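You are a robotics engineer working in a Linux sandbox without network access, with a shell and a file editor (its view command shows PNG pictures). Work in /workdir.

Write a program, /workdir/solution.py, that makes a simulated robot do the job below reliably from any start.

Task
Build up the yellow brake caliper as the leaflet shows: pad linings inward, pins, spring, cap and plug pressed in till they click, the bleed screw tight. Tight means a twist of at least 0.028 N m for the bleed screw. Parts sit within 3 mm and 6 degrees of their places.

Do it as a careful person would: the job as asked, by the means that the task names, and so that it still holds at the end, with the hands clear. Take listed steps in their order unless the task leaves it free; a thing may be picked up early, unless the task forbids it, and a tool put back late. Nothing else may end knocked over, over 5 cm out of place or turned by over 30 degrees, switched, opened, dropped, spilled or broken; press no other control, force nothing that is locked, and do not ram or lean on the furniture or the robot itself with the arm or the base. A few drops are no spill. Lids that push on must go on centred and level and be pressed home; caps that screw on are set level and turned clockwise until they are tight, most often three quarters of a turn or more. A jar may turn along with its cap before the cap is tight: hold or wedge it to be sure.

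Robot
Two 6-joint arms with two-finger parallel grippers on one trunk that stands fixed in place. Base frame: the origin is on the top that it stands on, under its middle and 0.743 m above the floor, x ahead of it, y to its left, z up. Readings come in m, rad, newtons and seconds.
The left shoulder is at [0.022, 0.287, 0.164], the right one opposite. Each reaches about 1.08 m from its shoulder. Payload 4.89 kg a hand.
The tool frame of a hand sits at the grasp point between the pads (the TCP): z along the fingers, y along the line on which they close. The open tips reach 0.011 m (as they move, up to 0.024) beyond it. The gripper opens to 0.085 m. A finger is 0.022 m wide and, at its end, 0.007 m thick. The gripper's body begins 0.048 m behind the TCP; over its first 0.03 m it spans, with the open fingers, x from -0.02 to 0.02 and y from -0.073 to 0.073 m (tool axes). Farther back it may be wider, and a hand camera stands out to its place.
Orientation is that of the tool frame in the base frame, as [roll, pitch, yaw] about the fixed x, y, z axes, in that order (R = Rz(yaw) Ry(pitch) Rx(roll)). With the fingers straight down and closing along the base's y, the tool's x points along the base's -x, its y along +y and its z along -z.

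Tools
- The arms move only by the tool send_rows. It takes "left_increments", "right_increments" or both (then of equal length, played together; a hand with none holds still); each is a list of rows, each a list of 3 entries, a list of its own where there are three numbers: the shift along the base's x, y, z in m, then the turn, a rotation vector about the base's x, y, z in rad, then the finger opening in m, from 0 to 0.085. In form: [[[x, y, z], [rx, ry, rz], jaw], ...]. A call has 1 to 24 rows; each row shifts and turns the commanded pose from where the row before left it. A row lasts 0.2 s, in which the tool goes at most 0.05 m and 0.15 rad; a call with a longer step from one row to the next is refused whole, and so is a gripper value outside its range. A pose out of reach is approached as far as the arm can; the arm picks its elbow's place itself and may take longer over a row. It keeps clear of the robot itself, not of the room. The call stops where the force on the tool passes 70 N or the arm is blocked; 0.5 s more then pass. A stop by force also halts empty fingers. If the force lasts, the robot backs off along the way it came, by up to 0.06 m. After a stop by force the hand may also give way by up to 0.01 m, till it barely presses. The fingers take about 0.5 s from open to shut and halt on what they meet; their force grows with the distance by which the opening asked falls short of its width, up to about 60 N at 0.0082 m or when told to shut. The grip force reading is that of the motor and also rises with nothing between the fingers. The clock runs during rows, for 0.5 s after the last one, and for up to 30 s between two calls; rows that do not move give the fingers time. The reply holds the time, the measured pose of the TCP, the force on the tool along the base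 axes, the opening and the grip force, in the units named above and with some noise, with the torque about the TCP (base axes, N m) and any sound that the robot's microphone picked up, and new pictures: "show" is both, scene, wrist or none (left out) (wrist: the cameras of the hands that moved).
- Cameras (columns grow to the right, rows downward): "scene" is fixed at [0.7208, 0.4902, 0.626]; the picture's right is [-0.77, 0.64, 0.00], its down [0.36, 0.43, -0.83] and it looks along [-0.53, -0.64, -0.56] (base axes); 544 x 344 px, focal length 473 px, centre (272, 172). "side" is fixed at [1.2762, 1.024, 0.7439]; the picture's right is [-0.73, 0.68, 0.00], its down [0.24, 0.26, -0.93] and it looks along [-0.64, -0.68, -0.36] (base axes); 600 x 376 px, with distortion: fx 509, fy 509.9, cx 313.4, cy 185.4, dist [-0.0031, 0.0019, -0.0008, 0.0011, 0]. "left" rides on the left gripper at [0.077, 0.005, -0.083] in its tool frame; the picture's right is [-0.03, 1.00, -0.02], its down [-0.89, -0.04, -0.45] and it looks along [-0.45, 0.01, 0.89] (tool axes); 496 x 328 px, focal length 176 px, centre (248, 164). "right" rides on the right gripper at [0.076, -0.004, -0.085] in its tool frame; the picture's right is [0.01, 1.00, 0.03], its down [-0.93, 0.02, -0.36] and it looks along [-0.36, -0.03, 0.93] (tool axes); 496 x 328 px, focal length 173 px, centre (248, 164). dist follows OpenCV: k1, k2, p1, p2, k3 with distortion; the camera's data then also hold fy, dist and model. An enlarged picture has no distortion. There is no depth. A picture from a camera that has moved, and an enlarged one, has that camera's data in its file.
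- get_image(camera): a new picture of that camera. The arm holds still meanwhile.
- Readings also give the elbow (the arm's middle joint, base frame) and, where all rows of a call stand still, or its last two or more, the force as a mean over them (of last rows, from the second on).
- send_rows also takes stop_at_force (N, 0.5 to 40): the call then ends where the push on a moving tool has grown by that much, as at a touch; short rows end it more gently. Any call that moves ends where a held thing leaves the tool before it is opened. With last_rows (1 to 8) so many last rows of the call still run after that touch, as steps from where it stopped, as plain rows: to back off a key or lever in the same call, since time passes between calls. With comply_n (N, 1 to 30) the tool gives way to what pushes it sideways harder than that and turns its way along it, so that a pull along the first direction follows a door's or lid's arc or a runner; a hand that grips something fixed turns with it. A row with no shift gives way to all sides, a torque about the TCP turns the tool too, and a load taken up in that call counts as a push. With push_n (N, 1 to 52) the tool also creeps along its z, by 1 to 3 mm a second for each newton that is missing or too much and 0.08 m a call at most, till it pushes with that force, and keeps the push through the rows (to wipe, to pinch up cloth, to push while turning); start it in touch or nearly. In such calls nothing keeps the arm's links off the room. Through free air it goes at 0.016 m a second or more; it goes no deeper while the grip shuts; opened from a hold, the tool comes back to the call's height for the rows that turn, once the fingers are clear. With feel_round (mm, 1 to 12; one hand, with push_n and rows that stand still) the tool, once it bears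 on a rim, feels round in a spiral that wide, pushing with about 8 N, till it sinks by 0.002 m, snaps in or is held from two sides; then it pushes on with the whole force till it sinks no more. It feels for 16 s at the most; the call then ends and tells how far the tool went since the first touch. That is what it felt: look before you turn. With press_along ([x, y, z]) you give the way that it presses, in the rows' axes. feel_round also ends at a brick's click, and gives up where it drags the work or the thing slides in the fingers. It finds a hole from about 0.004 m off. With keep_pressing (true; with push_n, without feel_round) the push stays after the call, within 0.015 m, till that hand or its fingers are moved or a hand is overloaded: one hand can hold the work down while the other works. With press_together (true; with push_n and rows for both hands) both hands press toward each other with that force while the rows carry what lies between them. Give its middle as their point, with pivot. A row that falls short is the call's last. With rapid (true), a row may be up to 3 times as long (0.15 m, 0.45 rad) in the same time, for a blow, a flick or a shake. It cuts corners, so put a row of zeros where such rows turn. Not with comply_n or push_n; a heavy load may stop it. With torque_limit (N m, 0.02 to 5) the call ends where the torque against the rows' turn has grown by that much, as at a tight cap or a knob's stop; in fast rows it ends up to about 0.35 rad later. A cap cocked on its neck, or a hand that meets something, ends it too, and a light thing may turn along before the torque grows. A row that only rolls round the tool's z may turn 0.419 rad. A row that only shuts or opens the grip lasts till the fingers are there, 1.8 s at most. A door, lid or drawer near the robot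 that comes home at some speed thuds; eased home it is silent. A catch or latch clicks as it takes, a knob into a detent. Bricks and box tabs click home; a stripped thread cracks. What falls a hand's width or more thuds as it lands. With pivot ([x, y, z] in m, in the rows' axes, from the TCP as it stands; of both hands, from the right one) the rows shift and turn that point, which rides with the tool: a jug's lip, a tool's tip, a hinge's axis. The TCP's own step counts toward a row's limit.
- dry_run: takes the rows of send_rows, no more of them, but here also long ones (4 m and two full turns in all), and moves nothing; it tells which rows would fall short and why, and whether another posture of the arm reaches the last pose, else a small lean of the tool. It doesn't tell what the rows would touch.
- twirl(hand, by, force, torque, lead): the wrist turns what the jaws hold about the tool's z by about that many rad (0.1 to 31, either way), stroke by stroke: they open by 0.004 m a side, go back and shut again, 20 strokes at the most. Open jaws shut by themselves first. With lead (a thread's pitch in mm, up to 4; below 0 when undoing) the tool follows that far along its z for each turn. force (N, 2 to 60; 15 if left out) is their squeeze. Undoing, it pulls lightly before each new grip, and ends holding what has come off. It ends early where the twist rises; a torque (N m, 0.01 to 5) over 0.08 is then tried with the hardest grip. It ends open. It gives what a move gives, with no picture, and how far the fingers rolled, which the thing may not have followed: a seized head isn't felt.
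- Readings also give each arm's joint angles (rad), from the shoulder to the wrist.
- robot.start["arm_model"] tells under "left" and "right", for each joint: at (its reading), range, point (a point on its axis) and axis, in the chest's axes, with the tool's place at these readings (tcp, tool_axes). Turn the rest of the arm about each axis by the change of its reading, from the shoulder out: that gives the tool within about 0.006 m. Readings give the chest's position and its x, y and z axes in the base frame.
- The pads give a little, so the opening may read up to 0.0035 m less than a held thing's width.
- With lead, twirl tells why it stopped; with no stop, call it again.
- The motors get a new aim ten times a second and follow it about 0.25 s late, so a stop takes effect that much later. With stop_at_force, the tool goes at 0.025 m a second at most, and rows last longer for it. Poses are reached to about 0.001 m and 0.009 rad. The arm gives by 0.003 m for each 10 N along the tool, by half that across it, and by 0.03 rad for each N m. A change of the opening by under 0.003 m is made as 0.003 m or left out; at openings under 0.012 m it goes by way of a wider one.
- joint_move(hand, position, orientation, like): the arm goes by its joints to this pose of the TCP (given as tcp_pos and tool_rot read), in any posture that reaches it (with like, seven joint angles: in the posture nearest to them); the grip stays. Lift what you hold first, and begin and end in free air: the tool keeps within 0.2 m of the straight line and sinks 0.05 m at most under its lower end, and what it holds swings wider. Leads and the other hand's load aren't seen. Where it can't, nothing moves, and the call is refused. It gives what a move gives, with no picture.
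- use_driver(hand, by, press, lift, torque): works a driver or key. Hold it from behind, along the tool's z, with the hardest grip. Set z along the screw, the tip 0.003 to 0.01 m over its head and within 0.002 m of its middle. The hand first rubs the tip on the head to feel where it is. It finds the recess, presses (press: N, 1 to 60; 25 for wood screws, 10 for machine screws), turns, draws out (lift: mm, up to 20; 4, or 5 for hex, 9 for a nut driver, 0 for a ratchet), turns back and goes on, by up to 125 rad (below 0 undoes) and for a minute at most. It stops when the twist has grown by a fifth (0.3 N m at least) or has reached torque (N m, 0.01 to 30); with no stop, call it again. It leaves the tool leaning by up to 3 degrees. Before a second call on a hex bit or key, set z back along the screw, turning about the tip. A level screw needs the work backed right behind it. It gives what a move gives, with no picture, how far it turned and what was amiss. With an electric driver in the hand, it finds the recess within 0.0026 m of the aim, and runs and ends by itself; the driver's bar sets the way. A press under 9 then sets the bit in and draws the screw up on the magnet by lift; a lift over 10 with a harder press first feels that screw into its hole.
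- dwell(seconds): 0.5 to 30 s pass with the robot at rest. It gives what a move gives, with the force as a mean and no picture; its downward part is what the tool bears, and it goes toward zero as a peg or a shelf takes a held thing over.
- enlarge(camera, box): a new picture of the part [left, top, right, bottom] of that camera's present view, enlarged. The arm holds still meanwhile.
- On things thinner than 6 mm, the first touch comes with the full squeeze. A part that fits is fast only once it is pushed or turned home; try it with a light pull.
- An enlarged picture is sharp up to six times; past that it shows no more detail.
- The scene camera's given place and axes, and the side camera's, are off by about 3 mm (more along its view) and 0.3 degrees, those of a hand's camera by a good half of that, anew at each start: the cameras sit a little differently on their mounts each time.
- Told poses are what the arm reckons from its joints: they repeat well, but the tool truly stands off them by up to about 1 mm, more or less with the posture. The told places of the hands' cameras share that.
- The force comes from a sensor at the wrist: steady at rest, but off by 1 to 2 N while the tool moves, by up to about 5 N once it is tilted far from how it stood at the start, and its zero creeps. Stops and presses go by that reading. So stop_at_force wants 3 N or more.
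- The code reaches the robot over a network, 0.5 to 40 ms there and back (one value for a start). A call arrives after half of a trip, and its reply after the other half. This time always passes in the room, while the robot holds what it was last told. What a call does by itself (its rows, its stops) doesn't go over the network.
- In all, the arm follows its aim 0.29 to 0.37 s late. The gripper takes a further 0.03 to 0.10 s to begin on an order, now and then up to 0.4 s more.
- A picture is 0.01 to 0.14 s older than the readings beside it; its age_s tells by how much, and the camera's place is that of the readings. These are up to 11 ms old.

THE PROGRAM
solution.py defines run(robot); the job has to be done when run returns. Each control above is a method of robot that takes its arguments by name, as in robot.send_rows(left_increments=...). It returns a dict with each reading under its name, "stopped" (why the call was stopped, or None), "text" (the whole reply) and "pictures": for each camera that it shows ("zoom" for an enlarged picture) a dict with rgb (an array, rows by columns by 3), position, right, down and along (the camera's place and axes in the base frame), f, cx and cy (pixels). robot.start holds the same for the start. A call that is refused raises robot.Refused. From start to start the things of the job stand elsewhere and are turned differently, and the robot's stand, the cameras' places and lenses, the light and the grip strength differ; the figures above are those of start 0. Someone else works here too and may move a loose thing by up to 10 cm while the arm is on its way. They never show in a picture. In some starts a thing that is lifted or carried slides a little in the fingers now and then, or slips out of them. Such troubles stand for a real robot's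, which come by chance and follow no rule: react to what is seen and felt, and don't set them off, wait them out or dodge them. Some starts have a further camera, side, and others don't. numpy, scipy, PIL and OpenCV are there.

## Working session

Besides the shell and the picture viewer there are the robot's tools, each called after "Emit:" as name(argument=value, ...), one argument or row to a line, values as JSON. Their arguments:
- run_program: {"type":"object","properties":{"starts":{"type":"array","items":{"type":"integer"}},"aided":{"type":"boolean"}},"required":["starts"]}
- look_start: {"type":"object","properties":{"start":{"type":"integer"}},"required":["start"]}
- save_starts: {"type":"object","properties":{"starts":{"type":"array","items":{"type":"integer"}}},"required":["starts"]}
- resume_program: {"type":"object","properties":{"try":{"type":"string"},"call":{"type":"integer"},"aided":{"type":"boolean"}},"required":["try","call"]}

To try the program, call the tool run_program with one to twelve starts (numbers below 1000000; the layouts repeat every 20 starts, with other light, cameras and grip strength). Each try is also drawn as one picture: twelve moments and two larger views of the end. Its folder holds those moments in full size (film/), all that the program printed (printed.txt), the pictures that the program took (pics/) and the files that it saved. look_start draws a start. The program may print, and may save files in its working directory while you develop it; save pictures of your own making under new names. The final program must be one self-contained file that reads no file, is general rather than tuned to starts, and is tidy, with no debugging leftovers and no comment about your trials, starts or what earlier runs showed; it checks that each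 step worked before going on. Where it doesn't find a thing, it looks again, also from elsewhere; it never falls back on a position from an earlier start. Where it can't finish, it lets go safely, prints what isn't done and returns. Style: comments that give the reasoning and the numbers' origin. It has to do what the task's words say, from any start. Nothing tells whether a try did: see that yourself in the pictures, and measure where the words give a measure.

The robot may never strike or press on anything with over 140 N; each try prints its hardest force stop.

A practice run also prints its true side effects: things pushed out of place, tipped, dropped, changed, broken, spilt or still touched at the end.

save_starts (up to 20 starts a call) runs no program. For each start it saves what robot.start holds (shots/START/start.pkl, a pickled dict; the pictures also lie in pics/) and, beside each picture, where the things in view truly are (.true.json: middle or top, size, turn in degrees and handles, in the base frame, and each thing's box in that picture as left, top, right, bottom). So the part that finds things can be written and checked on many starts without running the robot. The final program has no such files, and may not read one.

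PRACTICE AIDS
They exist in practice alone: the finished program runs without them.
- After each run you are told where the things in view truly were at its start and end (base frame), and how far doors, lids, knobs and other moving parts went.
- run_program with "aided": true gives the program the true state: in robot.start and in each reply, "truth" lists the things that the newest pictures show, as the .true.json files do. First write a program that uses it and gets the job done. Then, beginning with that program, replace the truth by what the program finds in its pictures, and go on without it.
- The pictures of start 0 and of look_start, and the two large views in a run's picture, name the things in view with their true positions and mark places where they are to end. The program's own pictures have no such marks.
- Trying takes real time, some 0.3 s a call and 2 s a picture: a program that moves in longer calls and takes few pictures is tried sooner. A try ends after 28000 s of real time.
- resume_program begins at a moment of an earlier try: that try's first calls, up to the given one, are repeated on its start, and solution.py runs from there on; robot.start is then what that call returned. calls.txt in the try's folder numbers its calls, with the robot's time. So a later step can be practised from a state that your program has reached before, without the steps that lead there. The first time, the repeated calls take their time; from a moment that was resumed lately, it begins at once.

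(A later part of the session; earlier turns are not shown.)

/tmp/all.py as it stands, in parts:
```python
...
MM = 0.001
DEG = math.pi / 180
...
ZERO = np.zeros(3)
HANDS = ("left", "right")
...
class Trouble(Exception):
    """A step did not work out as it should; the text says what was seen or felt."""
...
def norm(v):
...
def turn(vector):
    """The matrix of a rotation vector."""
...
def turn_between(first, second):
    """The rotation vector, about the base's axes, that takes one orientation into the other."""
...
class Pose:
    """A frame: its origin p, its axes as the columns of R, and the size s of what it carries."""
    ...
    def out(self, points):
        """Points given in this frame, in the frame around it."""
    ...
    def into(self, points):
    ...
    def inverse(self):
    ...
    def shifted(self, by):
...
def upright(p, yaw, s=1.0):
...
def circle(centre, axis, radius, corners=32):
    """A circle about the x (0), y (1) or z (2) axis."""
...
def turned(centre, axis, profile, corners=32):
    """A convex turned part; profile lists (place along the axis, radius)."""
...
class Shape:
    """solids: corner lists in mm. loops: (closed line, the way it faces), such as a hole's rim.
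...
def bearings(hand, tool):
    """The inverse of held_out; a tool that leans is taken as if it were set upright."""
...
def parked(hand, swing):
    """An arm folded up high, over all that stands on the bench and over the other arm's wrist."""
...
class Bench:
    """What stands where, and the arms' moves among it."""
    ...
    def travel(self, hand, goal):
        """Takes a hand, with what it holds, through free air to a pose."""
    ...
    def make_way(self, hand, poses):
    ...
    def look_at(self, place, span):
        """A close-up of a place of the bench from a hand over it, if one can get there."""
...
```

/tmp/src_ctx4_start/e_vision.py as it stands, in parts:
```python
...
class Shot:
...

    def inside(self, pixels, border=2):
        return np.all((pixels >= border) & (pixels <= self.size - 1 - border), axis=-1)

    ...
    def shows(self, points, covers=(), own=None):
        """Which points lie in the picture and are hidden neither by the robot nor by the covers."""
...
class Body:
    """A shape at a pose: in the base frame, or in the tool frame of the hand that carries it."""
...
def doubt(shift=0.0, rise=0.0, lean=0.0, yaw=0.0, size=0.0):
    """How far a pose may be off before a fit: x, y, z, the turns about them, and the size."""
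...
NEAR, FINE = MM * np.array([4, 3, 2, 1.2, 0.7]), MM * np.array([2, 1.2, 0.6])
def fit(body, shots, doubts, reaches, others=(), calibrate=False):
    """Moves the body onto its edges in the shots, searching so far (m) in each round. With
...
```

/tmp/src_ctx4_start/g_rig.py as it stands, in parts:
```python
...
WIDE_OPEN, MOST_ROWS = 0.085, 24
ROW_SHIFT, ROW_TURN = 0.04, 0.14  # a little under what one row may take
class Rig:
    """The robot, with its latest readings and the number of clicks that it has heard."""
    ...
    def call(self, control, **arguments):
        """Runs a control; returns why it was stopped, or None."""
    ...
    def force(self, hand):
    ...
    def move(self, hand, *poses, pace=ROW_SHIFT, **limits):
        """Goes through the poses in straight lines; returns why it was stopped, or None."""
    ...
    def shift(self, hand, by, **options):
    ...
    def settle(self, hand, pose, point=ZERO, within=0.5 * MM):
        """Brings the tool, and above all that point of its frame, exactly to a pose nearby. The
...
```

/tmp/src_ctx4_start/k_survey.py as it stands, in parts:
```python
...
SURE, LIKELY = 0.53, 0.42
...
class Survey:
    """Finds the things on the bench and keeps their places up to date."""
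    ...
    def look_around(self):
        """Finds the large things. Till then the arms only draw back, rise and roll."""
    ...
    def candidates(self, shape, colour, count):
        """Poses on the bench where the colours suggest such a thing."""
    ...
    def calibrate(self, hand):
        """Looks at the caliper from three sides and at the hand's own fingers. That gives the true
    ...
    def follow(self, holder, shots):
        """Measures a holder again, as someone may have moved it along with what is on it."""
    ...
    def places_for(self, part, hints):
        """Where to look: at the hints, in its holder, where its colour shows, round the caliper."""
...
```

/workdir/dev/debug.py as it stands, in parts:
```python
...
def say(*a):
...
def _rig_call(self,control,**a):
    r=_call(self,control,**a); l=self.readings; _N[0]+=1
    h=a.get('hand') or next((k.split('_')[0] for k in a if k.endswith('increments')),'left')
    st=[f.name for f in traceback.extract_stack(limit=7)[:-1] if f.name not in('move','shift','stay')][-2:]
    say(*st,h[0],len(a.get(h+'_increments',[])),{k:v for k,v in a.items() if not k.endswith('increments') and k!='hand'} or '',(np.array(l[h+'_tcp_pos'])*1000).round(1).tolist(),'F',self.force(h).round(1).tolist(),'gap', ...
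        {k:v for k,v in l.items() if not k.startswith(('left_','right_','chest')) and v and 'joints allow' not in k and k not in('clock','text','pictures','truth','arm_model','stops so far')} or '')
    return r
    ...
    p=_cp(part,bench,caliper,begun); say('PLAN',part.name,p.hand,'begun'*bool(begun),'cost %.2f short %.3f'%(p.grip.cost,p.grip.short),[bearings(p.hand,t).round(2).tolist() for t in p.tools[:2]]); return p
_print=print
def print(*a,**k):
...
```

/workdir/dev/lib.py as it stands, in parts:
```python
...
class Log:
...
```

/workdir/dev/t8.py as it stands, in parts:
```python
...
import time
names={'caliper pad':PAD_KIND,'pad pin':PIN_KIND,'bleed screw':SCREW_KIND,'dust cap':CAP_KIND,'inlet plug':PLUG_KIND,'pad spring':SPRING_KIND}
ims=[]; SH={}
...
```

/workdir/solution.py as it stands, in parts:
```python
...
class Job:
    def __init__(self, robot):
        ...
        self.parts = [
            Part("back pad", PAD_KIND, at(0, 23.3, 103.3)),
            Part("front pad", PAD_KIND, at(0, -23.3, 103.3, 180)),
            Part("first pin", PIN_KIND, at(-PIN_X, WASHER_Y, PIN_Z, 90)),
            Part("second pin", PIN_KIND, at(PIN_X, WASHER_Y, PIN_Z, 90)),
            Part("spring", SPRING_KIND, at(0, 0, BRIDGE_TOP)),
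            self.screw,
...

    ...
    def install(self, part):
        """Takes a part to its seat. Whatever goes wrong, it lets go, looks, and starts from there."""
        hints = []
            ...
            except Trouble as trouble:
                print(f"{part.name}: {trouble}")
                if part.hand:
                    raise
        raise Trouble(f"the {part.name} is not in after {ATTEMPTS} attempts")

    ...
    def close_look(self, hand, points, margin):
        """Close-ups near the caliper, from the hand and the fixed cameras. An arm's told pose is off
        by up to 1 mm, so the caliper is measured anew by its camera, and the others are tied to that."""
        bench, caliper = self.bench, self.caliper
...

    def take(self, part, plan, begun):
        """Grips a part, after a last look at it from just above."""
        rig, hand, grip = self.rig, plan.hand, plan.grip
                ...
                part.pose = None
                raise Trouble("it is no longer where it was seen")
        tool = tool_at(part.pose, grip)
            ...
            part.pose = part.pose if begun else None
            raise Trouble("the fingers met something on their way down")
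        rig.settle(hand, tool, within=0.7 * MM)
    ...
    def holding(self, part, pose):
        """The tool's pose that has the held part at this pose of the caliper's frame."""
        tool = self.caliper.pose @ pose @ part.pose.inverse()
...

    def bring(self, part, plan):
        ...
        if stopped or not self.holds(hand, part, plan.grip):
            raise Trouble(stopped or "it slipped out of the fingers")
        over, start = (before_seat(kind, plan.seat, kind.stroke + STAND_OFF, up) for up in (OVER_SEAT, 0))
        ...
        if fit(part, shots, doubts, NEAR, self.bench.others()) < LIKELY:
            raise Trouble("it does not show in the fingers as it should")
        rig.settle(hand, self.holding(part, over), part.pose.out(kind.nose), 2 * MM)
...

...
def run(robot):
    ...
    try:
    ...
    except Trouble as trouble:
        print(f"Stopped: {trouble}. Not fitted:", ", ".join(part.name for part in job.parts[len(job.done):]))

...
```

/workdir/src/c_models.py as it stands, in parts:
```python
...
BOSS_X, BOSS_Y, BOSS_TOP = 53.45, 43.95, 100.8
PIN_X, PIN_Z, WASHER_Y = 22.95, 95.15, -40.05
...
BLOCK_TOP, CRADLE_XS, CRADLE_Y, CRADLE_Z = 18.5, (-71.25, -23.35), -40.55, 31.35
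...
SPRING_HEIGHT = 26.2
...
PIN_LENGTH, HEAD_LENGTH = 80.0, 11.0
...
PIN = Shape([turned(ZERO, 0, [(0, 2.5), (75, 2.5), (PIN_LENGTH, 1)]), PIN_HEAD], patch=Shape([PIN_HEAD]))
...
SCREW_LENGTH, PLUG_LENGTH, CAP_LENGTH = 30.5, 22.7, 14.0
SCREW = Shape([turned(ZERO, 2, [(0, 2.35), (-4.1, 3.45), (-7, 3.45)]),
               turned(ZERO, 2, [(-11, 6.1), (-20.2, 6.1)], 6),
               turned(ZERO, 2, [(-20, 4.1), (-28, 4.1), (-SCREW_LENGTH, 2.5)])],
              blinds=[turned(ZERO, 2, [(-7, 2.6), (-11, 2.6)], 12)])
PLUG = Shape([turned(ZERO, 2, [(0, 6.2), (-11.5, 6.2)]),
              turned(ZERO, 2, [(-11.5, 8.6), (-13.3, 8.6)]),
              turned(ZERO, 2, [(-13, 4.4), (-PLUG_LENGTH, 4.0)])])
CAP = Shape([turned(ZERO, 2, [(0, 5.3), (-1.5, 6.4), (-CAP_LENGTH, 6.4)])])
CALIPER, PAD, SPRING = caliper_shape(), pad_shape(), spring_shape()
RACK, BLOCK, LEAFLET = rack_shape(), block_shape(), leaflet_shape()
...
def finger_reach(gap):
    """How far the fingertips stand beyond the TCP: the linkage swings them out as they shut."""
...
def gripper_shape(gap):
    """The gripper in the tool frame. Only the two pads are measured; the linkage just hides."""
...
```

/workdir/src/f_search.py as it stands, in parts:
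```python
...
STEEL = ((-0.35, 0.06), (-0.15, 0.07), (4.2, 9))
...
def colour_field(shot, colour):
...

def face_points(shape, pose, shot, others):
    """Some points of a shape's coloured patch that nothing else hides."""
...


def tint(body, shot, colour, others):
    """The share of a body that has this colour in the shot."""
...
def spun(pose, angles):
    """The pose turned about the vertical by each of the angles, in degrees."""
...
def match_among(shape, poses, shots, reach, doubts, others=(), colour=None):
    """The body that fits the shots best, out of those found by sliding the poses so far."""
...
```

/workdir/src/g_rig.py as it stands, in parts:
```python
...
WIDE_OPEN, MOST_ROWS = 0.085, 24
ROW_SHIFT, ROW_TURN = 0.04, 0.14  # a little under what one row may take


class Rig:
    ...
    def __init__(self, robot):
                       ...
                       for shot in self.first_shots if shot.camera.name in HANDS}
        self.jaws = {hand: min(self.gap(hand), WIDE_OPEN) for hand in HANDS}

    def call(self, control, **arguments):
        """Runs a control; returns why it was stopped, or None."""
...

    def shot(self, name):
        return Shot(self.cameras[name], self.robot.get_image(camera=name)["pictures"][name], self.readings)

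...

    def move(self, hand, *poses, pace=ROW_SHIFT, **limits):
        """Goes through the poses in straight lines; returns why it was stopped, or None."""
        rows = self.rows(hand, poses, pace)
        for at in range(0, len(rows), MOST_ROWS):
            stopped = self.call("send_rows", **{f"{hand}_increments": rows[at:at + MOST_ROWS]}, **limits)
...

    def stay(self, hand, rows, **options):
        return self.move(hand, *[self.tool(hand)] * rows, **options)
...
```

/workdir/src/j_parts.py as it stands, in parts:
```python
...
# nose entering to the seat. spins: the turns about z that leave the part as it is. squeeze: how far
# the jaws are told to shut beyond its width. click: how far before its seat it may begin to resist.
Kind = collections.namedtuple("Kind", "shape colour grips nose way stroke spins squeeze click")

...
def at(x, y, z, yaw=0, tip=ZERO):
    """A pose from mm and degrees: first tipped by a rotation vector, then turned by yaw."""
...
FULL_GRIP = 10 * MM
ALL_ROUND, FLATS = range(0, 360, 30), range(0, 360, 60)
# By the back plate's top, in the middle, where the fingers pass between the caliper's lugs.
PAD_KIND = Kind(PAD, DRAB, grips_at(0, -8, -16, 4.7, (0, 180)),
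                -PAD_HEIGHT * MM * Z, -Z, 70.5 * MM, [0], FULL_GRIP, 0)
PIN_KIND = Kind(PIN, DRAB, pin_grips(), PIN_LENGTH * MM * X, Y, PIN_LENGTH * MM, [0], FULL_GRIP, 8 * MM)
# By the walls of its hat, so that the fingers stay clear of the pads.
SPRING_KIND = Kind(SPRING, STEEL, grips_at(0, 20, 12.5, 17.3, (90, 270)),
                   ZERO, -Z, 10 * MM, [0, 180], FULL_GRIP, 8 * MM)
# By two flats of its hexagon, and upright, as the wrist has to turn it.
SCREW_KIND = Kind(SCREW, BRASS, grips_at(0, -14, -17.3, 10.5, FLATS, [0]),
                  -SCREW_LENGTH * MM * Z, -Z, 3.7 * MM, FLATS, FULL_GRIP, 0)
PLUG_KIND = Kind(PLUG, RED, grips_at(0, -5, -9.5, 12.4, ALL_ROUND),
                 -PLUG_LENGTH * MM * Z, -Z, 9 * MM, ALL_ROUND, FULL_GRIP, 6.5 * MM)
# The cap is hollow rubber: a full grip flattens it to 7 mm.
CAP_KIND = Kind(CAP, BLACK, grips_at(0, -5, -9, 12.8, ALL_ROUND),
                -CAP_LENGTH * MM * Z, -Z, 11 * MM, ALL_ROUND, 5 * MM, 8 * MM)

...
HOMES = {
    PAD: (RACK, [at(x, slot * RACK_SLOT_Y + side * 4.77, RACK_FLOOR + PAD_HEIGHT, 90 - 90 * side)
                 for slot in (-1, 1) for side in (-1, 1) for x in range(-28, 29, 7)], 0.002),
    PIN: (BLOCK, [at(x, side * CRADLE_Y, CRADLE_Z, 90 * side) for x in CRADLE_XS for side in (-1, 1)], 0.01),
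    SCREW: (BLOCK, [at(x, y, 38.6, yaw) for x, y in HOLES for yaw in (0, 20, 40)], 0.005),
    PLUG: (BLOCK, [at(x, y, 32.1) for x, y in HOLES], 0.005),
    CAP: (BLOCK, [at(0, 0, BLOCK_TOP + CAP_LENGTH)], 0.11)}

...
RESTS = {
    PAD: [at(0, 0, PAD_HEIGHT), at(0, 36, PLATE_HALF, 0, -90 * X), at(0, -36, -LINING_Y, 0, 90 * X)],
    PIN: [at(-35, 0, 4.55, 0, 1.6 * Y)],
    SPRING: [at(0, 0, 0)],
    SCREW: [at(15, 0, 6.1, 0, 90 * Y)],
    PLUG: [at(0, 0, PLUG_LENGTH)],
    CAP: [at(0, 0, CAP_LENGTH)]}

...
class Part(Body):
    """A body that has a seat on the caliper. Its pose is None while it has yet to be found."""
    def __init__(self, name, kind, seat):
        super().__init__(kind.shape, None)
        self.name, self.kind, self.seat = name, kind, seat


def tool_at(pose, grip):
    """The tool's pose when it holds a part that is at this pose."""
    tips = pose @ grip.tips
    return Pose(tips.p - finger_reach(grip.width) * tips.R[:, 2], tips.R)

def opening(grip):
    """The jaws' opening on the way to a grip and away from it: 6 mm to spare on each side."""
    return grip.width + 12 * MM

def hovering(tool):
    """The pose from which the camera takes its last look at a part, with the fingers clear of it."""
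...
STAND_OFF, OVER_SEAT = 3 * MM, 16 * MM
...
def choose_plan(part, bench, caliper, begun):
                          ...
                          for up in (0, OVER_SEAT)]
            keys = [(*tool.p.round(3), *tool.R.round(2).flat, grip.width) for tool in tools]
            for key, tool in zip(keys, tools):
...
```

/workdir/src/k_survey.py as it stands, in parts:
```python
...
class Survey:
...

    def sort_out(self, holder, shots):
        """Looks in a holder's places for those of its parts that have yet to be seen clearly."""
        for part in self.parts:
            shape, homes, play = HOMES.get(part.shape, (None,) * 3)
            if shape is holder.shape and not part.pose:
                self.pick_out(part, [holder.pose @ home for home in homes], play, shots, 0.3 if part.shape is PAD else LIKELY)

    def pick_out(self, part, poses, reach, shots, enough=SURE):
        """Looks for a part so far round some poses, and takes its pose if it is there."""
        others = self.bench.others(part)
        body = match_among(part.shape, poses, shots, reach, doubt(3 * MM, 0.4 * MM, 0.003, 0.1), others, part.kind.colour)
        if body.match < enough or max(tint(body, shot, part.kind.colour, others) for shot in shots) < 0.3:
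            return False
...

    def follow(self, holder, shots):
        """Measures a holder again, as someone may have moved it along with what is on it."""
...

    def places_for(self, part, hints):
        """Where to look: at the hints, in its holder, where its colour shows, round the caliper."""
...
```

```bash
cd /workdir && python - <<'E'
def sub(p,a,b,n=1):
    s=open(p).read(); assert s.count(a)>=1,(p,a[:50]); open(p,'w').write(s.replace(a,b) if n==0 else s.replace(a,b,n))
sub('src/c_models.py','CAP = Shape([turned(ZERO, 2, [(0, 5.3), (-1.5, 6.4), (-CAP_LENGTH, 6.4)])])',
'''# The cap is dead black, so its top is drawn rounded: then only its outline counts.
CAP = Shape([turned(ZERO, 2, [(1.8 * math.cos(a) - 1.8, 4.6 + 1.8 * math.sin(a))
                              for a in np.linspace(0, math.pi / 2, 5)] + [(-CAP_LENGTH, 6.4)])])''')
sub('src/e_vision.py','''    def inside(self, pixels, border=2):''','''    def at_height(self, pixel, heights):
        """The points at these heights that lie on a pixel's ray."""
        eye, ray = self.pose.p, self.pose.R @ (*(pixel - self.centre) / self.f, 1)
        return eye + np.multiply.outer((heights - eye[2]) / ray[2], ray)

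    def inside(self, pixels, border=2):''')
sub('src/f_search.py','''def face_points(''','''def blobs(shot, colour, breadth):
    """The pixels where a patch of this colour and about this breadth stands out, the plainest first."""
    field = colour_field(shot, colour)
    contrast = cv2.GaussianBlur(field, (0, 0), breadth / 3) - cv2.GaussianBlur(field, (0, 0), breadth)
    while contrast.max() > 0.08:
        pixel = cv2.minMaxLoc(contrast)[3]
        yield np.array(pixel, float)
        cv2.circle(contrast, pixel, round(1.3 * breadth), 0, -1)


def face_points(''')
sub('src/j_parts.py','''the jaws are told to shut beyond its width. click: how far before its seat it may begin to resist.
Kind = collections.namedtuple("Kind", "shape colour grips nose way stroke spins squeeze click")''',
'''the jaws are told to shut beyond its width. bears: how far before its seat it may come to a stop
# by right, to be pressed or screwed on from there. clicks: whether it has a catch.
Kind = collections.namedtuple("Kind", "shape colour grips nose way stroke spins squeeze bears clicks")''')
sub('src/j_parts.py','70.5 * MM, [0], FULL_GRIP, 0)','70.5 * MM, [0], FULL_GRIP, 2 * MM, False)')
sub('src/j_parts.py','Y, PIN_LENGTH * MM, [0], FULL_GRIP, 8 * MM)','Y, PIN_LENGTH * MM, [0], FULL_GRIP, 8 * MM, True)')
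sub('src/j_parts.py','[0, 180], FULL_GRIP, 8 * MM)','[0, 180], FULL_GRIP, 5 * MM, True)')
sub('src/j_parts.py','-Z, 3.7 * MM, FLATS, FULL_GRIP, 0)','-Z, 10.1 * MM, FLATS, FULL_GRIP, 8 * MM, False)')
sub('src/j_parts.py','FULL_GRIP, 6.5 * MM)','FULL_GRIP, 5 * MM, True)')
sub('src/j_parts.py','ALL_ROUND, 5 * MM, 8 * MM)','ALL_ROUND, 6 * MM, 6 * MM, True)')
sub('src/j_parts.py','''    CAP: (BLOCK, [at(0, 0, BLOCK_TOP + CAP_LENGTH)], 0.11)}''','''    CAP: (BLOCK, [], 0)}''')
sub('src/j_parts.py','''    SPRING: [at(0, 0, 0)],
    SCREW: [at(15, 0, 6.1, 0, 90 * Y)],
    PLUG: [at(0, 0, PLUG_LENGTH)],
    CAP: [at(0, 0, CAP_LENGTH)]}''','''    SPRING: [at(0, 0, 0), at(0, 0, 10.55, 0, 90 * X), at(0, 0, SPRING_HEIGHT, 0, 180 * X)],
    SCREW: [at(0, -15, 5.3, 0, 90 * X)],
    PLUG: [at(0, 0, PLUG_LENGTH), at(0, -11, 6.1, 0, 102 * X), at(0, -11, 13.5, 0, 64 * X), at(0, 0, 0, 0, 180 * X)],
    CAP: [at(0, 0, CAP_LENGTH), at(0, -7, 6.4, 0, 90 * X), at(0, 0, 0, 0, 180 * X)]}''')
sub('src/j_parts.py','''        self.name, self.kind, self.seat = name, kind, seat
''','''        self.name, self.kind, self.seat = name, kind, seat
        self.fast = False  # whether it has clicked, or been screwed tight
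        self.traces = []   # the places where it was last known to be, the latest first

    def lose(self, place):
        self.pose, self.hand, self.traces = None, None, [place] + self.traces[:1]
''')
sub('src/j_parts.py','''6 mm to spare on each side."""
    return grip.width + 12 * MM''','''5 mm to spare on each side."""
    return grip.width + 10 * MM''')
s=open('src/k_survey.py').read()
a=s.index('    def sort_out'); b=s.index('    def pick_out')
s=s[:a].rstrip('\n')+'''

    def sort_out(self, holder, shots):
        """Looks in a holder's places for those of its parts that have yet to be seen."""
        for part in self.parts:
            shape, homes, play = HOMES.get(part.shape, (None,) * 3)
            if shape is holder.shape and not part.pose and homes:
                self.pick_out(part, [holder.pose @ home for home in homes], play, shots, 0.3 if part.shape is PAD else LIKELY)
            elif shape is holder.shape and not part.pose:
                self.spot(part, shots[0])

'''+s[b:]
a=s.index('    def pick_out'); b=s.index('    def follow')
s=s[:a]+'''    def best_of(self, part, poses, reach, shots):
        """The best match for a part so far round some poses; it counts only if it has its colour."""
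        others, colour = self.bench.others(part), part.kind.colour
        body = match_among(part.shape, poses, shots, reach, doubt(3 * MM, 0.4 * MM, 0.003, 0.1), others, colour)
        if body.pose and max(tint(body, shot, colour, others) for shot in shots) < 0.3:
            body.match = 0.0
        return body

    def pick_out(self, part, poses, reach, shots, enough):
        """Looks for a part so far round some poses, and takes its pose if it is there."""
        body = self.best_of(part, poses, reach, shots)
        if body.match >= enough:
            part.pose = body.pose
        return body.match >= enough

    def spot(self, part, shot):
        """Looks closely at whatever has a part's colour and breadth in a picture from above, and
        tries it in each way that it can lie on what is there."""
        bench, patch, found = self.bench, part.shape.patch, []
        breadth = math.sqrt(np.sort(np.ptp(patch.corners, axis=0))[:2].prod())
        scale = shot.scale(shot.at_height(shot.size / 2, bench.height))
        for pixel in itertools.islice(blobs(shot, part.kind.colour, breadth * scale), 20):
            ray = shot.at_height(pixel, bench.height + np.arange(0.25, 110, 0.5) * MM)
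            free = ray[shot.shows(ray, self.large)]
            if len(found) == 7 or not len(free) or not shot.shows(ray[8:9], [self.leaflet])[0]:
                continue
            span = (-2 * part.shape.radius + patch.radius / 2, 2 * part.shape.radius - patch.radius / 2)
            shots = self.rig.close_ups([shot.camera.name], free[:20], max(span))
            tries = []
            for rest in RESTS[part.shape]:
                poses = spun(upright(free[0], 0, bench.size) @ rest, range(0, 360, 6 if part.shape.radius > 0.03 else 15))
                middles = [pose.out(patch.middle) for pose in poses]
                poses = [pose.shifted(shot.at_height(pixel, middle[2]) - middle) for pose, middle in zip(poses, middles)]
                tries.append(self.best_of(part, poses, 0.8 * patch.radius, shots))
            found.append(max(tries, key=lambda body: body.match))
            if found[-1].match > SURE:
                break
        best = max(found, key=lambda body: body.match, default=None)
        if best and best.match > LIKELY:
            part.pose = best.pose

'''+s[b:]
a=s.index('    def places_for')
s=s[:a]+'''    def places_for(self, part):
        """Where to look: where it last was, in its holder, where its colour shows, round the caliper."""
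        yield from part.traces
        yield from (holder.pose.p for holder in self.large if holder.shape is HOMES.get(part.shape, [None])[0])
        self.wide_shots += [self.rig.shot(name) for name in (*HANDS, "scene")]
        if part.shape is SPRING:
            yield from (pose.p for pose in self.candidates(SPRING, STEEL, 2))
        yield from (self.caliper.pose.out((x, y, 0)) for x in (-0.2, 0.2, 0, -0.4, 0.4) for y in (0.12, -0.08))

    def find(self, part):
        """Looks for a part from above, place after place."""
        seen = []
        for place in self.places_for(part):
            place = place * (1, 1, 0) + self.bench.height * Z
            if any(norm(place - other) < 0.04 for other in seen):
                continue
            seen.append(place)
            for shot in self.bench.look_at(place, 0.12):
                for holder in (self.block, self.rack):
                    if norm(holder.pose.p - place) < 0.2:
                        self.follow(holder, [shot])
                        self.sort_out(holder, [shot])
                if not part.pose:
                    self.spot(part, shot)
            if part.pose:
                return
        raise Trouble(f"the {part.name} was not found")


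'''
s=s.replace('''            span = (-2 * part.shape.radius + patch.radius / 2, 2 * part.shape.radius - patch.radius / 2)
            shots = self.rig.close_ups([shot.camera.name], free[:20], max(span))
''','''            shots = self.rig.close_ups([shot.camera.name], free[:20], 2 * part.shape.radius - patch.radius / 2)
''')
open('src/k_survey.py','w').write(s)
E
cat > src/l_job.py <<'E'
# ---------------------------------------------------------------------------------------------
# The job
# ---------------------------------------------------------------------------------------------

# Forces in N: a touch; more than a pin's sliding takes (4 to 8); more than any catch takes (49).
TOUCH, SNAG, FIRMEST = 7.0, 13.0, 55.0
GIVE = 0.3 * MM  # how far the arm gives for each newton
# The screw is turned by two flats at a stroke, and to three times the twist (N m) that counts as tight.
STROKE, PITCH, TWIST = 120 * DEG, 1.0 * MM, 0.085
ATTEMPTS = 8


class Job:
    def __init__(self, robot):
        # In the leaflet's order. The linings face the disc, the pins enter at the washers, and the
        # caliper's plate names its +x boss BLEED and the other one INLET.
        self.parts = [
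            Part("back pad", PAD_KIND, at(0, 23.3, 103.3)),
            Part("front pad", PAD_KIND, at(0, -23.3, 103.3, 180)),
            Part("first pin", PIN_KIND, at(-PIN_X, WASHER_Y, PIN_Z, 90)),
            Part("second pin", PIN_KIND, at(PIN_X, WASHER_Y, PIN_Z, 90)),
            Part("spring", SPRING_KIND, at(0, 0, 91.8)),
            Part("bleed screw", SCREW_KIND, at(BOSS_X, BOSS_Y, 121.2)),
            Part("inlet plug", PLUG_KIND, at(-BOSS_X, BOSS_Y, 114.5)),
            Part("dust cap", CAP_KIND, at(BOSS_X, BOSS_Y, 124.2))]
        self.rig = Rig(robot)
        self.bench = Bench(self.rig)
        self.survey = Survey(self.bench, self.parts)
        self.caliper = self.survey.caliper
        self.done = []

    def build(self):
        self.survey.look_around()
        for part in self.parts:
            self.install(part)
            self.done.append(part)

    def install(self, part):
        """Takes a part to its seat. Whatever goes wrong, it lets go, looks, and starts from there."""
        for _ in range(ATTEMPTS):
            if not part.pose:
                self.survey.find(part)
            begun = self.is_begun(part, part.pose)
            plan, origin = choose_plan(part, self.bench, self.caliper, begun), part.pose
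            try:
                self.survey.calibrate(plan.hand)
                self.take(part, plan, begun)
                if begun:
                    self.slide(part, plan)
                else:
                    self.carry_in(part, plan)
                if part.shape is SCREW:
                    self.tighten(part, plan)
                elif part.kind.clicks and not plan.grip.short:
                    self.press(part, plan.hand, self.holding(part, plan.seat))
                self.let_go(part, plan)
                if self.is_seated(part, plan):
                    return
            except Trouble as trouble:
                print(f"{part.name}: {trouble}")
                self.put_away(part, plan, origin)
        raise Trouble(f"the {part.name} is not in after {ATTEMPTS} attempts")

    def short_of_seat(self, part, pose):
        """How far a part's nose is from where it belongs: back along its way, and to the side."""
        off = self.caliper.pose.into(pose.out(part.kind.nose)) - part.seat.out(part.kind.nose)
        back = -off @ part.kind.way
        return back, norm(off + back * part.kind.way)

    def is_begun(self, part, pose):
        """Whether a part at this pose sits in its hole, if not all the way."""
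        back, aside = self.short_of_seat(part, pose)
        return back < part.kind.stroke - MM and aside < 6 * MM

    def close_look(self, hand, points):
        """Close-ups near the caliper, from the hand and the fixed cameras. An arm's told pose is off
        by up to 1 mm, so the caliper is measured anew by its camera, and the others are tied to that."""
        bench, caliper = self.bench, self.caliper
        covers = [thing for thing in bench.things if thing.pose]
        own = self.rig.close_ups([hand], points, 0.025)
        fit(caliper, own, doubt(0.7 * MM, 0.1 * MM, 0, 0.001), FINE, covers)
        fixed = self.rig.close_ups([name for name in self.rig.cameras if name not in HANDS], points, 0.025,
                                   [self.survey.leaflet])
        for shot in fixed:
            gauge = Body(CALIPER, caliper.pose)
            if fit(gauge, [shot], doubt(1.5 * MM, 1.5 * MM), NEAR[1:], [c for c in covers if c is not caliper]) > LIKELY:
                shot.told = shot.told.shifted(caliper.pose.p - gauge.pose.p)
                own.append(shot)
        return own

    def take(self, part, plan, begun):
        """Grips a part, after a last look at it from just above."""
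        rig, hand, grip = self.rig, plan.hand, plan.grip
        self.bench.make_way(hand, plan.tools)
        rig.jaws[hand] = opening(grip)
        self.bench.travel(hand, hovering(tool_at(part.pose, grip)))
        if not begun:
            shots = rig.close_ups([hand], part.pose.out(part.shape.skin), 8 * MM)
            yaws = (-20, 0, 20) if part.shape is SCREW else (0,)
            if not shots or not self.survey.pick_out(part, spun(part.pose, yaws), 4 * MM, shots, LIKELY):
                part.lose(part.pose.p)
                raise Trouble("it is no longer where it was seen")
        tool = tool_at(part.pose, grip)
        rig.settle(hand, tool @ Pose(-0.025 * Z), within=1.5 * MM)
        stopped = rig.move(hand, tool, stop_at_force=TOUCH)
        if not stopped:
            rig.settle(hand, tool, within=0.7 * MM)
            rig.grip(hand, max(0, grip.width - part.kind.squeeze))
        if stopped or not self.holds(part, plan):
            rig.grip(hand, opening(grip))
            rig.move(hand, hovering(tool))
            part.lose(part.pose.p)
            raise Trouble("the fingers met something on their way down" if stopped else "the fingers missed it")
        # The fingers centre it between them.
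        held, meant = rig.tool(hand).inverse() @ part.pose, tool.inverse() @ part.pose
        part.pose, part.hand = held.shifted((meant.p - held.p) * Y), hand

    def holds(self, part, plan):
        width, gap = plan.grip.width * self.bench.size, self.rig.gap(plan.hand)
        return max(width / 2, self.rig.jaws[plan.hand] + 0.8 * MM) < gap < width + 2 * MM

    def holding(self, part, pose):
        """The tool's pose that has the held part at this pose of the caliper's frame."""
        tool = self.caliper.pose @ pose @ part.pose.inverse()
        return Pose(tool.p, tool.R)

    def carry_in(self, part, plan):
        """Lifts a part, carries it over, sees how it sits in the fingers, lines it up and slides it in."""
        rig, hand, kind = self.rig, plan.hand, part.kind
        over, start = (before_seat(kind, plan.seat, kind.stroke + STAND_OFF, up) for up in (OVER_SEAT, 0))
        stopped = rig.shift(hand, 0.035 * Z, pace=0.008)
        if stopped:
            raise Trouble(stopped)
        self.bench.travel(hand, self.holding(part, over).shifted(0.015 * Z))
        for _ in range(3):
            rig.move(hand, self.holding(part, over), stop_at_force=TOUCH)
            self.see_in_hand(part, plan, self.close_look(hand, np.vstack(
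                [(rig.tool(hand) @ part.pose).out(part.shape.skin), self.caliper.pose.out(start.out(kind.nose))])))
            rig.settle(hand, self.holding(part, over), part.pose.out(kind.nose), 2 * MM)
            if rig.move(hand, self.holding(part, start), stop_at_force=TOUCH):
                continue
            rig.settle(hand, self.holding(part, start), part.pose.out(kind.nose))
            if self.slide(part, plan):
                return
            rig.move(hand, self.holding(part, start), pace=0.008)
        raise Trouble("it snags on its way in")

    def see_in_hand(self, part, plan, shots):
        """Measures a held part. Between flat pads it can only slide, and turn about their normal."""
        if not self.holds(part, plan):
            raise Trouble("it slipped out of the fingers")
        shape, pose, others = part.shape, part.pose, self.bench.others()
        if shape is CAP:
            across = pose.R[1]
            flattening = 1 - (self.rig.gap(plan.hand) + 0.5 * MM) / (plan.grip.width * pose.s)
            shape = Shape([(CAP.corners - flattening * np.outer(CAP.corners @ across, across)) / MM])
        doubts = np.array([3 * MM, 0.3 * MM, 3 * MM, 0.005, 0.05, 0.005, 0])
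        best = Body(shape, pose, plan.hand)
        if fit(best, shots, doubts, NEAR, others) < SURE:
            pads = Pose((finger_reach(plan.grip.width) - 7 * MM) * Z)
            slid = [Body(shape, pads @ at(x, 0, z, 0, tip * Y) @ pads.inverse() @ pose, plan.hand)
                    for x in (-5, 0, 5) for z in (0, 5) for tip in (-20, -8, 0, 8, 20)]
            rival = max(slid, key=lambda body: fit(body, shots, doubts, NEAR, others))
            best = rival if rival.match > best.match + 0.05 else best
        if best.match < 0.3:
            raise Trouble("it does not show in the fingers as it should")
        part.pose = best.pose

    def slide(self, part, plan):
        """Slides a held part in till it bears on its seat, or as far as the grip allows. Where it
        snags, it feels round for the opening. Returns whether it got there."""
        rig, hand, kind, short = self.rig, plan.hand, part.kind, plan.grip.short
        way, goal = self.caliper.pose.R @ kind.way, self.holding(part, before_seat(kind, plan.seat, short))
        rig.tare(hand)
        clicks, snags = rig.clicks, 0
        while snags < 4:
            before = (goal.p - rig.tool(hand).p) @ way
            rig.shift(hand, way * (before if short else max(before, 0) + 2 * MM),
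                      stop_at_force=SNAG if part.shape is PIN else TOUCH)
            to_go, part.fast = (goal.p - rig.tool(hand).p) @ way, rig.clicks > clicks
            if not self.holds(part, plan):
                raise Trouble("it slipped out of the fingers")
            if part.fast or to_go < (3 * MM if short else kind.bears):
                return True
            if before - to_go < 1.5 * MM:
                snags += 1
                if snags > 1:
                    rig.stay(hand, 4, push_n=SNAG, feel_round=4, press_along=way.tolist())
                    rig.ease(hand)
        return False

    def press(self, part, hand, seated):
        """Presses harder and harder till the part clicks, or the tool passes its pose for a seated
        part because the fingers slide. The arm bends aside under load, so it gives way sideways."""
        rig, way, clicks = self.rig, self.caliper.pose.R @ part.kind.way, self.rig.clicks
        for _ in range(25):
            load = rig.load(hand)
            if part.fast or -load @ way > FIRMEST or (rig.tool(hand).p - seated.p) @ way > 2.5 * MM:
                break
            rig.shift(hand, 2.5 * MM * way + GIVE / 3 * (load - (load @ way) * way))
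            part.fast = rig.clicks > clicks
        rig.ease(hand)

    def thumb_home(self, part, plan):
        """Presses a part home from behind with the shut fingers, which cannot slide on it."""
        rig, hand, way = self.rig, plan.hand, self.caliper.pose.R @ part.kind.way
        seat = self.caliper.pose @ plan.seat
        tool, corners = tool_at(seat, plan.grip), gripper_shape(0).corners
        tips = tool.out(corners[corners[:, 2] > finger_reach(0) - 12 * MM])
        seated = tool.shifted(way * ((seat.out(part.shape.corners) @ way).min() - (tips @ way).max()))
        behind = seated.shifted(-way * (self.short_of_seat(part, part.pose)[0] + 4 * MM))
        rig.jaws[hand] = 0
        rig.move(hand, hovering(behind))
        if not rig.move(hand, behind, stop_at_force=TOUCH):
            rig.settle(hand, behind, within=MM)
            rig.tare(hand)
            self.press(part, hand, seated)
            rig.move(hand, behind)
        rig.move(hand, hovering(behind), pace=0.015)
        rig.grip(hand, opening(plan.grip))

    def tighten(self, screw, plan):
        """Runs the screw in stroke by stroke, and tightens it till the wrist reads the twist."""
        rig, hand, shut = self.rig, plan.hand, self.rig.jaws[plan.hand]
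        rig.ease(hand)
        start = rig.tool(hand)
        back, turned_by = self.short_of_seat(screw, start @ screw.pose)[0], 0
        axis = (start @ screw.pose).out(-0.01 * Z) - start.p
        # It seats after some 7 turns, and slowly over the last of them, as the arm stops late.
        while not rig.roll(hand, STROKE, 0.14 if back > 1.2 * MM else 0.07, PITCH, pivot=axis.tolist(), torque_limit=TWIST):
            back -= PITCH * STROKE / math.tau
            if back < -2 * MM:
                raise Trouble("its thread has not taken")
            rig.grip(hand, opening(plan.grip))
            rig.roll(hand, -STROKE, 0.418)
            if not turned_by:
                flats = Pose(self.caliper.pose.out(screw.seat.p) + back * Z, (self.caliper.pose @ plan.seat).R, self.bench.size)
                rig.settle(hand, tool_at(flats, plan.grip))
                screw.pose, axis = tool_at(flats, plan.grip).inverse() @ flats, ZERO
            turned_by += STROKE
            rig.grip(hand, shut)
        for _ in range(12):
            before = rig.tool(hand)
            stopped = rig.roll(hand, 0.2, 0.02, PITCH, torque_limit=TWIST)
            if stopped and norm(turn_between(before.R, rig.tool(hand).R)) < 0.03 and rig.twist(hand) > TWIST * 2 / 3:
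                screw.fast = True
                return

    def let_go(self, part, plan):
        rig, hand = self.rig, plan.hand
        rig.ease(hand)
        part.pose, part.hand = rig.tool(hand) @ part.pose, None
        rig.grip(hand, opening(plan.grip))
        rig.move(hand, hovering(rig.tool(hand)), pace=0.015)

    def put_away(self, part, plan, origin):
        """Frees the hand after a mishap: a part that it still holds stays in its hole, or goes back
        to where it came from."""
        rig, hand = self.rig, plan.hand
        if not part.hand:
            return
        place = (rig.tool(hand) @ part.pose).out(part.shape.middle)
        if self.holds(part, plan) and not self.is_begun(part, rig.tool(hand) @ part.pose):
            tool, place = origin @ part.pose.inverse(), origin.p
            self.bench.travel(hand, Pose(tool.p + 0.035 * Z, tool.R))
            rig.settle(hand, Pose(tool.p + 0.02 * Z, tool.R))
            rig.tare(hand)
            rig.shift(hand, -0.022 * Z, stop_at_force=TOUCH)
        self.let_go(part, plan)
        part.lose(place)

    def measure(self, part, hand):
        """Measures where a part has ended up in the caliper; returns how far from its seat."""
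        shots = self.close_look(hand, part.pose.out(part.shape.skin))
        others, doubts = self.bench.others(part), doubt(2 * MM, 2 * MM, 0.03, 0.1)
        poses = spun(part.pose, (-20, 0, 20) if part.shape is SCREW else (0,))
        poses += [part.pose.shifted(-back * MM * self.caliper.pose.R @ part.kind.way) for back in (4, 8)]
        best = max((Body(part.shape, pose) for pose in poses), key=lambda body: fit(body, shots, doubts, NEAR, others))
        if best.match < 0.3:
            part.lose(part.pose.p)
            raise Trouble("it does not show where it was let go")
        part.pose = best.pose
        return norm(self.caliper.pose.into(part.pose.out(part.shape.middle)) - part.seat.out(part.shape.middle))

    def is_seated(self, part, plan):
        """Whether a part is in its place and fast; one that only has to click is pressed again."""
        off = self.measure(part, plan.hand)
        if part.kind.clicks and not part.fast and off < part.kind.bears + 3 * MM:
            self.thumb_home(part, plan)
            off = self.measure(part, plan.hand)
        return off < 2.5 * MM and part.pose.lean < 5 * DEG and (part.fast or part.shape is PAD)

    def stand_clear(self):
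        for hand in HANDS:
            self.bench.travel(hand, parked(hand, np.clip(bearings(hand, self.rig.tool(hand))[0], -2, 0.5)))


def run(robot):
    job = Job(robot)
    try:
        job.build()
    except Trouble as trouble:
        print(f"Stopped: {trouble}. Not fitted:", ", ".join(part.name for part in job.parts[len(job.done):]))
    job.stand_clear()
E
python - <<'E'
def sub(p,a,b,n=1):
    s=open(p).read(); assert s.count(a)>=1,(p,a[:50]); open(p,'w').write(s.replace(a,b) if n==0 else s.replace(a,b,n))
p='/workdir/src/g_rig.py'
sub(p,'''        self.jaws = {hand: min(self.gap(hand), WIDE_OPEN) for hand in HANDS}
''','''        self.jaws = {hand: min(self.gap(hand), WIDE_OPEN) for hand in HANDS}
        self.tares = {hand: ZERO for hand in HANDS}
''')
sub(p,'''    def shot(self, name):''','''    def tare(self, hand):
        self.stay(hand, 2)
        self.tares[hand] = self.force(hand)

    def load(self, hand):
        """The force that has come onto the tool since it was last tared."""
        return self.force(hand) - self.tares[hand]

    def twist(self, hand):
        """The torque that resists a clockwise roll. One reading is off by up to 0.03 N m, hence five."""
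        torques = []
        for _ in range(5):
            self.call("dwell", seconds=0.5)
            torques.append(self.readings[f"{hand}_torque"])
        return -np.mean(torques, 0) @ self.tool(hand).R[:, 2]

    def shot(self, name):''')
sub(p,'''    def move(self, hand, *poses, pace=ROW_SHIFT, **limits):
        """Goes through the poses in straight lines; returns why it was stopped, or None."""
        rows = self.rows(hand, poses, pace)
        for at''','''    def move(self, hand, *poses, pace=ROW_SHIFT, spin_pace=ROW_TURN, **limits):
        """Goes through the poses in straight lines; returns why it was stopped, or None."""
        rows = self.rows(hand, poses, pace, spin_pace)
        for at''')
sub(p,'''    def stay(self''','''    def roll(self, hand, angle, spin_pace, lead=0.0, **limits):
        """Rolls the tool about its z, and advances it by lead for each turn."""
        goal = self.tool(hand) @ upright(lead * angle / math.tau * Z, angle)
        return self.move(hand, goal, spin_pace=spin_pace, **limits)

    def ease(self, hand):
        """Takes the load off the tool, a little less each time than the arm is said to give."""
        for _ in range(6):
            load, along = self.load(hand), self.tool(hand).R[:, 2]
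            if norm(load) < 5:
                break
            self.shift(hand, GIVE * (0.7 * load + 0.3 * (load @ along) * along))

    def stay(self''')
sub(p,'''ROW_SHIFT, ROW_TURN = 0.04, 0.14  # a little under what one row may take
''','''ROW_SHIFT, ROW_TURN = 0.04, 0.14  # a little under what one row may take
GIVE = 0.3 * MM                   # how far the arm gives along the tool for each newton
''')
sub('/workdir/src/l_job.py','GIVE = 0.3 * MM  # how far the arm gives for each newton\n','')
sub('/workdir/src/l_job.py','''# The screw is turned by two flats at a stroke, and to three times the twist (N m) that counts as tight.
STROKE, PITCH, TWIST = 120 * DEG, 1.0 * MM, 0.085
''','''PITCH, TWIST = 1.0 * MM, 0.085  # the screw's thread, and three times the N m that count as tight
''')
p='/workdir/src/j_parts.py'
sub(p,'''ALL_ROUND, FLATS =''','''STROKE = 120 * DEG  # the wrist turns the screw by two flats at a time
ALL_ROUND, FLATS =''')
sub(p,'''            keys = [(*tool''','''            if part.shape is SCREW:
                tools += [tools[1] @ upright(ZERO, share * STROKE) for share in (0.25, 0.5, 0.75, 1, 1.25)]
            keys = [(*tool''')
sub('/workdir/dev/debug.py','''_print=print''','''_me=Job.measure
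def _measure(self,part,hand):
    r=_me(self,part,hand); say('MEASURE',part.name,'fast'*bool(part.fast),((self.caliper.pose.into(part.pose.p)-part.seat.p)/MM).round(1),round(part.pose.lean/DEG,1)); return r
Job.measure=_measure
_print=print''')
sub('/workdir/dev/debug.py',"'gap',round(self.gap(h)*1000,1),l[h+'_gripper_force'],","'gap',round(self.gap(h)*1000,1),l[h+'_gripper_force'],*(['T',l[h+'_torque'][2],'j',l[h+'_joint angles'][-1]] if 'tighten' in st else []),")
sub('/workdir/dev/debug.py',"if not k.startswith(('left_','right_','chest'))","if not k.startswith(('left_','right_','chest','stopped in'))")
sub('/workdir/dev/debug.py',"if k.endswith('increments')),'left')","if k.endswith('increments')),_N[-1] or 'left'); _N[1:]=[h]")
sub('/workdir/dev/debug.py',"_N=[0]","_N=[0,None]")
E
./mk.sh debug.py; cd dev; python - <<'E'
from lib import *
import time
L=Log('024_start45')
class R:
    def close_ups(s,*a): return [s.sh]
for k in (52,119,144):
    b,shots,o=L.fit(k); sv=Survey.__new__(Survey); sv.rig=R(); sv.rig.sh=shots[0]; sv.bench=Bench(None); sv.bench.things=o+[b]; sv.bench.height=b.pose.p[2]; sv.bench.size=b.pose.s
    sv.large=[x for x in o+[b] if x.shape in(CALIPER,BLOCK,RACK,LEAFLET)]; sv.leaflet=[x for x in o if x.shape is LEAFLET][0]
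    p=Part('c',CAP_KIND,None); t=time.time(); sv.spot(p,shots[0]); print(p.pose and (p.pose.p.round(3),p.pose.lean),time.time()-t)
E
```

```text
1888 solution.py
(array([0.562, 0.165, 0.029]), 2.6776379139629698e-05) 0.28662681579589844
(array([0.562, 0.165, 0.029]), 2.2279025049500412e-05) 0.32156920433044434
(array([0.531, 0.235, 0.029]), 1.5748038959421998e-05) 0.3066442012786865
```

Emit:
run_program(
  starts=[51,52,53,54],
)

```text
start 51: the program ran to its end; ended at 332 s after 235 calls; force stops 0; side effects: none; picture: runs/027_start51/film.png
truly, at the start (base frame, m): caliper pad middle [0.529, -0.451, 0.046], turned 70.0 degrees; caliper pad middle [0.466, -0.428, 0.046], turned 70.0 degrees; pad pin middle [0.588, 0.034, 0.028], turned 95.0 degrees; pad pin middle [0.584, 0.082, 0.028], turned 95.0 degrees; pad spring middle [0.237, -0.337, 0.01], turned 58.0 degrees; bleed screw middle [0.532, 0.125, 0.021], turned -14.0 degrees; dust cap middle [0.584, 0.119, 0.023], turned 30.0 degrees; inlet plug middle [0.528, 0.172, 0.018], turned 32.0 degrees; pad rack middle [0.497, -0.439, 0.011], turned 70.0 degrees; small parts block middle [0.577, 0.105, 0.013], turned 95.0 degrees; leaflet middle [0.293, -0.021, 0.131], turned 82.0 degrees
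truly, at the end (base frame, m): caliper pad middle [0.505, -0.159, 0.065], turned -96.0 degrees; caliper pad middle [0.467, -0.155, 0.065], turned 84.0 degrees; pad pin middle [0.49, -0.18, 0.092], turned 84.0 degrees; pad pin middle [0.495, -0.135, 0.092], turned 84.0 degrees; pad spring middle [0.237, -0.337, 0.01], turned 58.0 degrees; bleed screw middle [0.532, 0.125, 0.021], turned -14.0 degrees; dust cap middle [0.584, 0.119, 0.023], turned 30.0 degrees; inlet plug middle [0.528, 0.172, 0.018], turned 32.0 degrees
Stopped: neither hand has room to take the spring to its seat. Not fitted: spring, bleed screw, inlet plug, dust cap
real 352 s, cpu 42, 147 calls, 75 pictures

start 52: the program ran to its end; ended at 208 s after 190 calls; force stops 0; side effects: none; picture: runs/027_start52/film.png
truly, at the start (base frame, m): caliper pad middle [0.526, -0.31, 0.046], turned 82.0 degrees; caliper pad middle [0.459, -0.301, 0.046], turned 82.0 degrees; pad pin middle [0.496, 0.098, 0.029], turned 117.0 degrees; pad pin middle [0.474, 0.14, 0.029], turned 117.0 degrees; pad spring middle [0.332, -0.318, 0.01], turned 81.0 degrees; bleed screw middle [0.409, 0.16, 0.021], turned 135.0 degrees; dust cap middle [0.47, 0.167, 0.023], turned -22.0 degrees; inlet plug middle [0.386, 0.203, 0.018], turned 63.0 degrees; pad rack middle [0.493, -0.305, 0.011], turned 82.0 degrees; small parts block middle [0.458, 0.159, 0.013], turned 117.0 degrees
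truly, at the end (base frame, m): caliper pad middle [0.455, -0.091, 0.065], turned 96.0 degrees; caliper pad middle [0.492, -0.086, 0.065], turned -84.0 degrees; pad pin middle [0.477, -0.065, 0.093], turned 97.0 degrees; pad pin middle [0.482, -0.111, 0.093], turned 96.0 degrees; pad spring middle [0.473, -0.089, 0.103], turned 96.0 degrees; bleed screw middle [0.408, 0.16, 0.021], turned 135.0 degrees; dust cap middle [0.469, 0.167, 0.023], turned -22.0 degrees; inlet plug middle [0.386, 0.203, 0.018], turned 63.0 degrees
Stopped: neither hand has room to take the bleed screw to its seat. Not fitted: bleed screw, inlet plug, dust cap
real 225 s, cpu 24, 102 calls, 73 pictures

start 53: the program ran to its end; ended at 269 s after 238 calls; force stops 0; side effects: none; picture: runs/027_start53/film.png
truly, at the start (base frame, m): caliper pad middle [0.17, 0.236, 0.042], turned 77.0 degrees; caliper pad middle [0.235, 0.222, 0.042], turned 77.0 degrees; pad pin middle [0.127, -0.155, 0.024], turned -126.0 degrees; pad pin middle [0.1, -0.194, 0.024], turned -126.0 degrees; pad spring middle [0.337, 0.197, 0.006], turned -103.0 degrees; inlet plug middle [0.083, -0.3, 0.014], turned 51.0 degrees; brake cleaner can middle [0.629, 0.516, 0.093], turned -87.0 degrees; leaflet middle [0.404, -0.134, 0.117], turned -74.0 degrees
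truly, at the end (base frame, m): caliper pad middle [0.12, 0.056, 0.061], turned 85.0 degrees; caliper pad middle [0.158, 0.053, 0.061], turned -95.0 degrees; pad pin middle [0.091, 0.035, 0.087], turned -94.0 degrees; pad pin middle [0.136, 0.078, 0.088], turned -94.0 degrees; pad spring middle [0.337, 0.197, 0.006], turned -103.0 degrees; inlet plug middle [0.083, -0.3, 0.014], turned 51.0 degrees
second pin: the fingers missed it
Stopped: neither hand has room to take the second pin to its seat. Not fitted: second pin, spring, bleed screw, inlet plug, dust cap
real 274 s, cpu 25, 142 calls, 74 pictures

start 54: the program ran to its end; ended at 464 s after 447 calls; force stops 0; side effects: none; picture: runs/027_start54/film.png
truly, at the start (base frame, m): caliper pad middle [0.523, -0.248, 0.049], turned 66.0 degrees; caliper pad middle [0.462, -0.221, 0.049], turned 66.0 degrees; pad pin middle [0.419, 0.177, 0.031], turned 60.0 degrees; pad pin middle [0.443, 0.218, 0.031], turned 60.0 degrees; pad spring middle [0.378, -0.22, 0.013], turned 101.0 degrees; bleed screw middle [0.424, 0.284, 0.023], turned -19.0 degrees; dust cap middle [0.494, 0.238, 0.026], turned 46.0 degrees; inlet plug middle [0.448, 0.325, 0.021], turned 86.0 degrees; pad rack middle [0.493, -0.235, 0.014], turned 66.0 degrees; small parts block middle [0.45, 0.242, 0.016], turned 60.0 degrees
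truly, at the end (base frame, m): caliper pad middle [0.488, -0.025, 0.068], turned -88.0 degrees; caliper pad middle [0.45, -0.027, 0.068], turned 92.0 degrees; pad pin middle [0.475, -0.003, 0.095], turned 93.0 degrees; pad pin middle [0.476, -0.048, 0.095], turned 92.0 degrees; pad spring middle [0.469, -0.026, 0.105], turned 93.0 degrees; bleed screw middle [0.423, 0.026, 0.106], turned 169.0 degrees; dust cap middle [0.494, 0.238, 0.026], turned 46.0 degrees; inlet plug middle [0.448, 0.325, 0.021], turned 86.0 degrees
bleed screw: it does not show where it was let go
bleed screw: it is no longer where it was seen
bleed screw: it is no longer where it was seen
Stopped: neither hand has room to take the bleed screw to its seat. Not fitted: bleed screw, inlet plug, dust cap
real 485 s, cpu 45, 262 calls, 155 pictures
```

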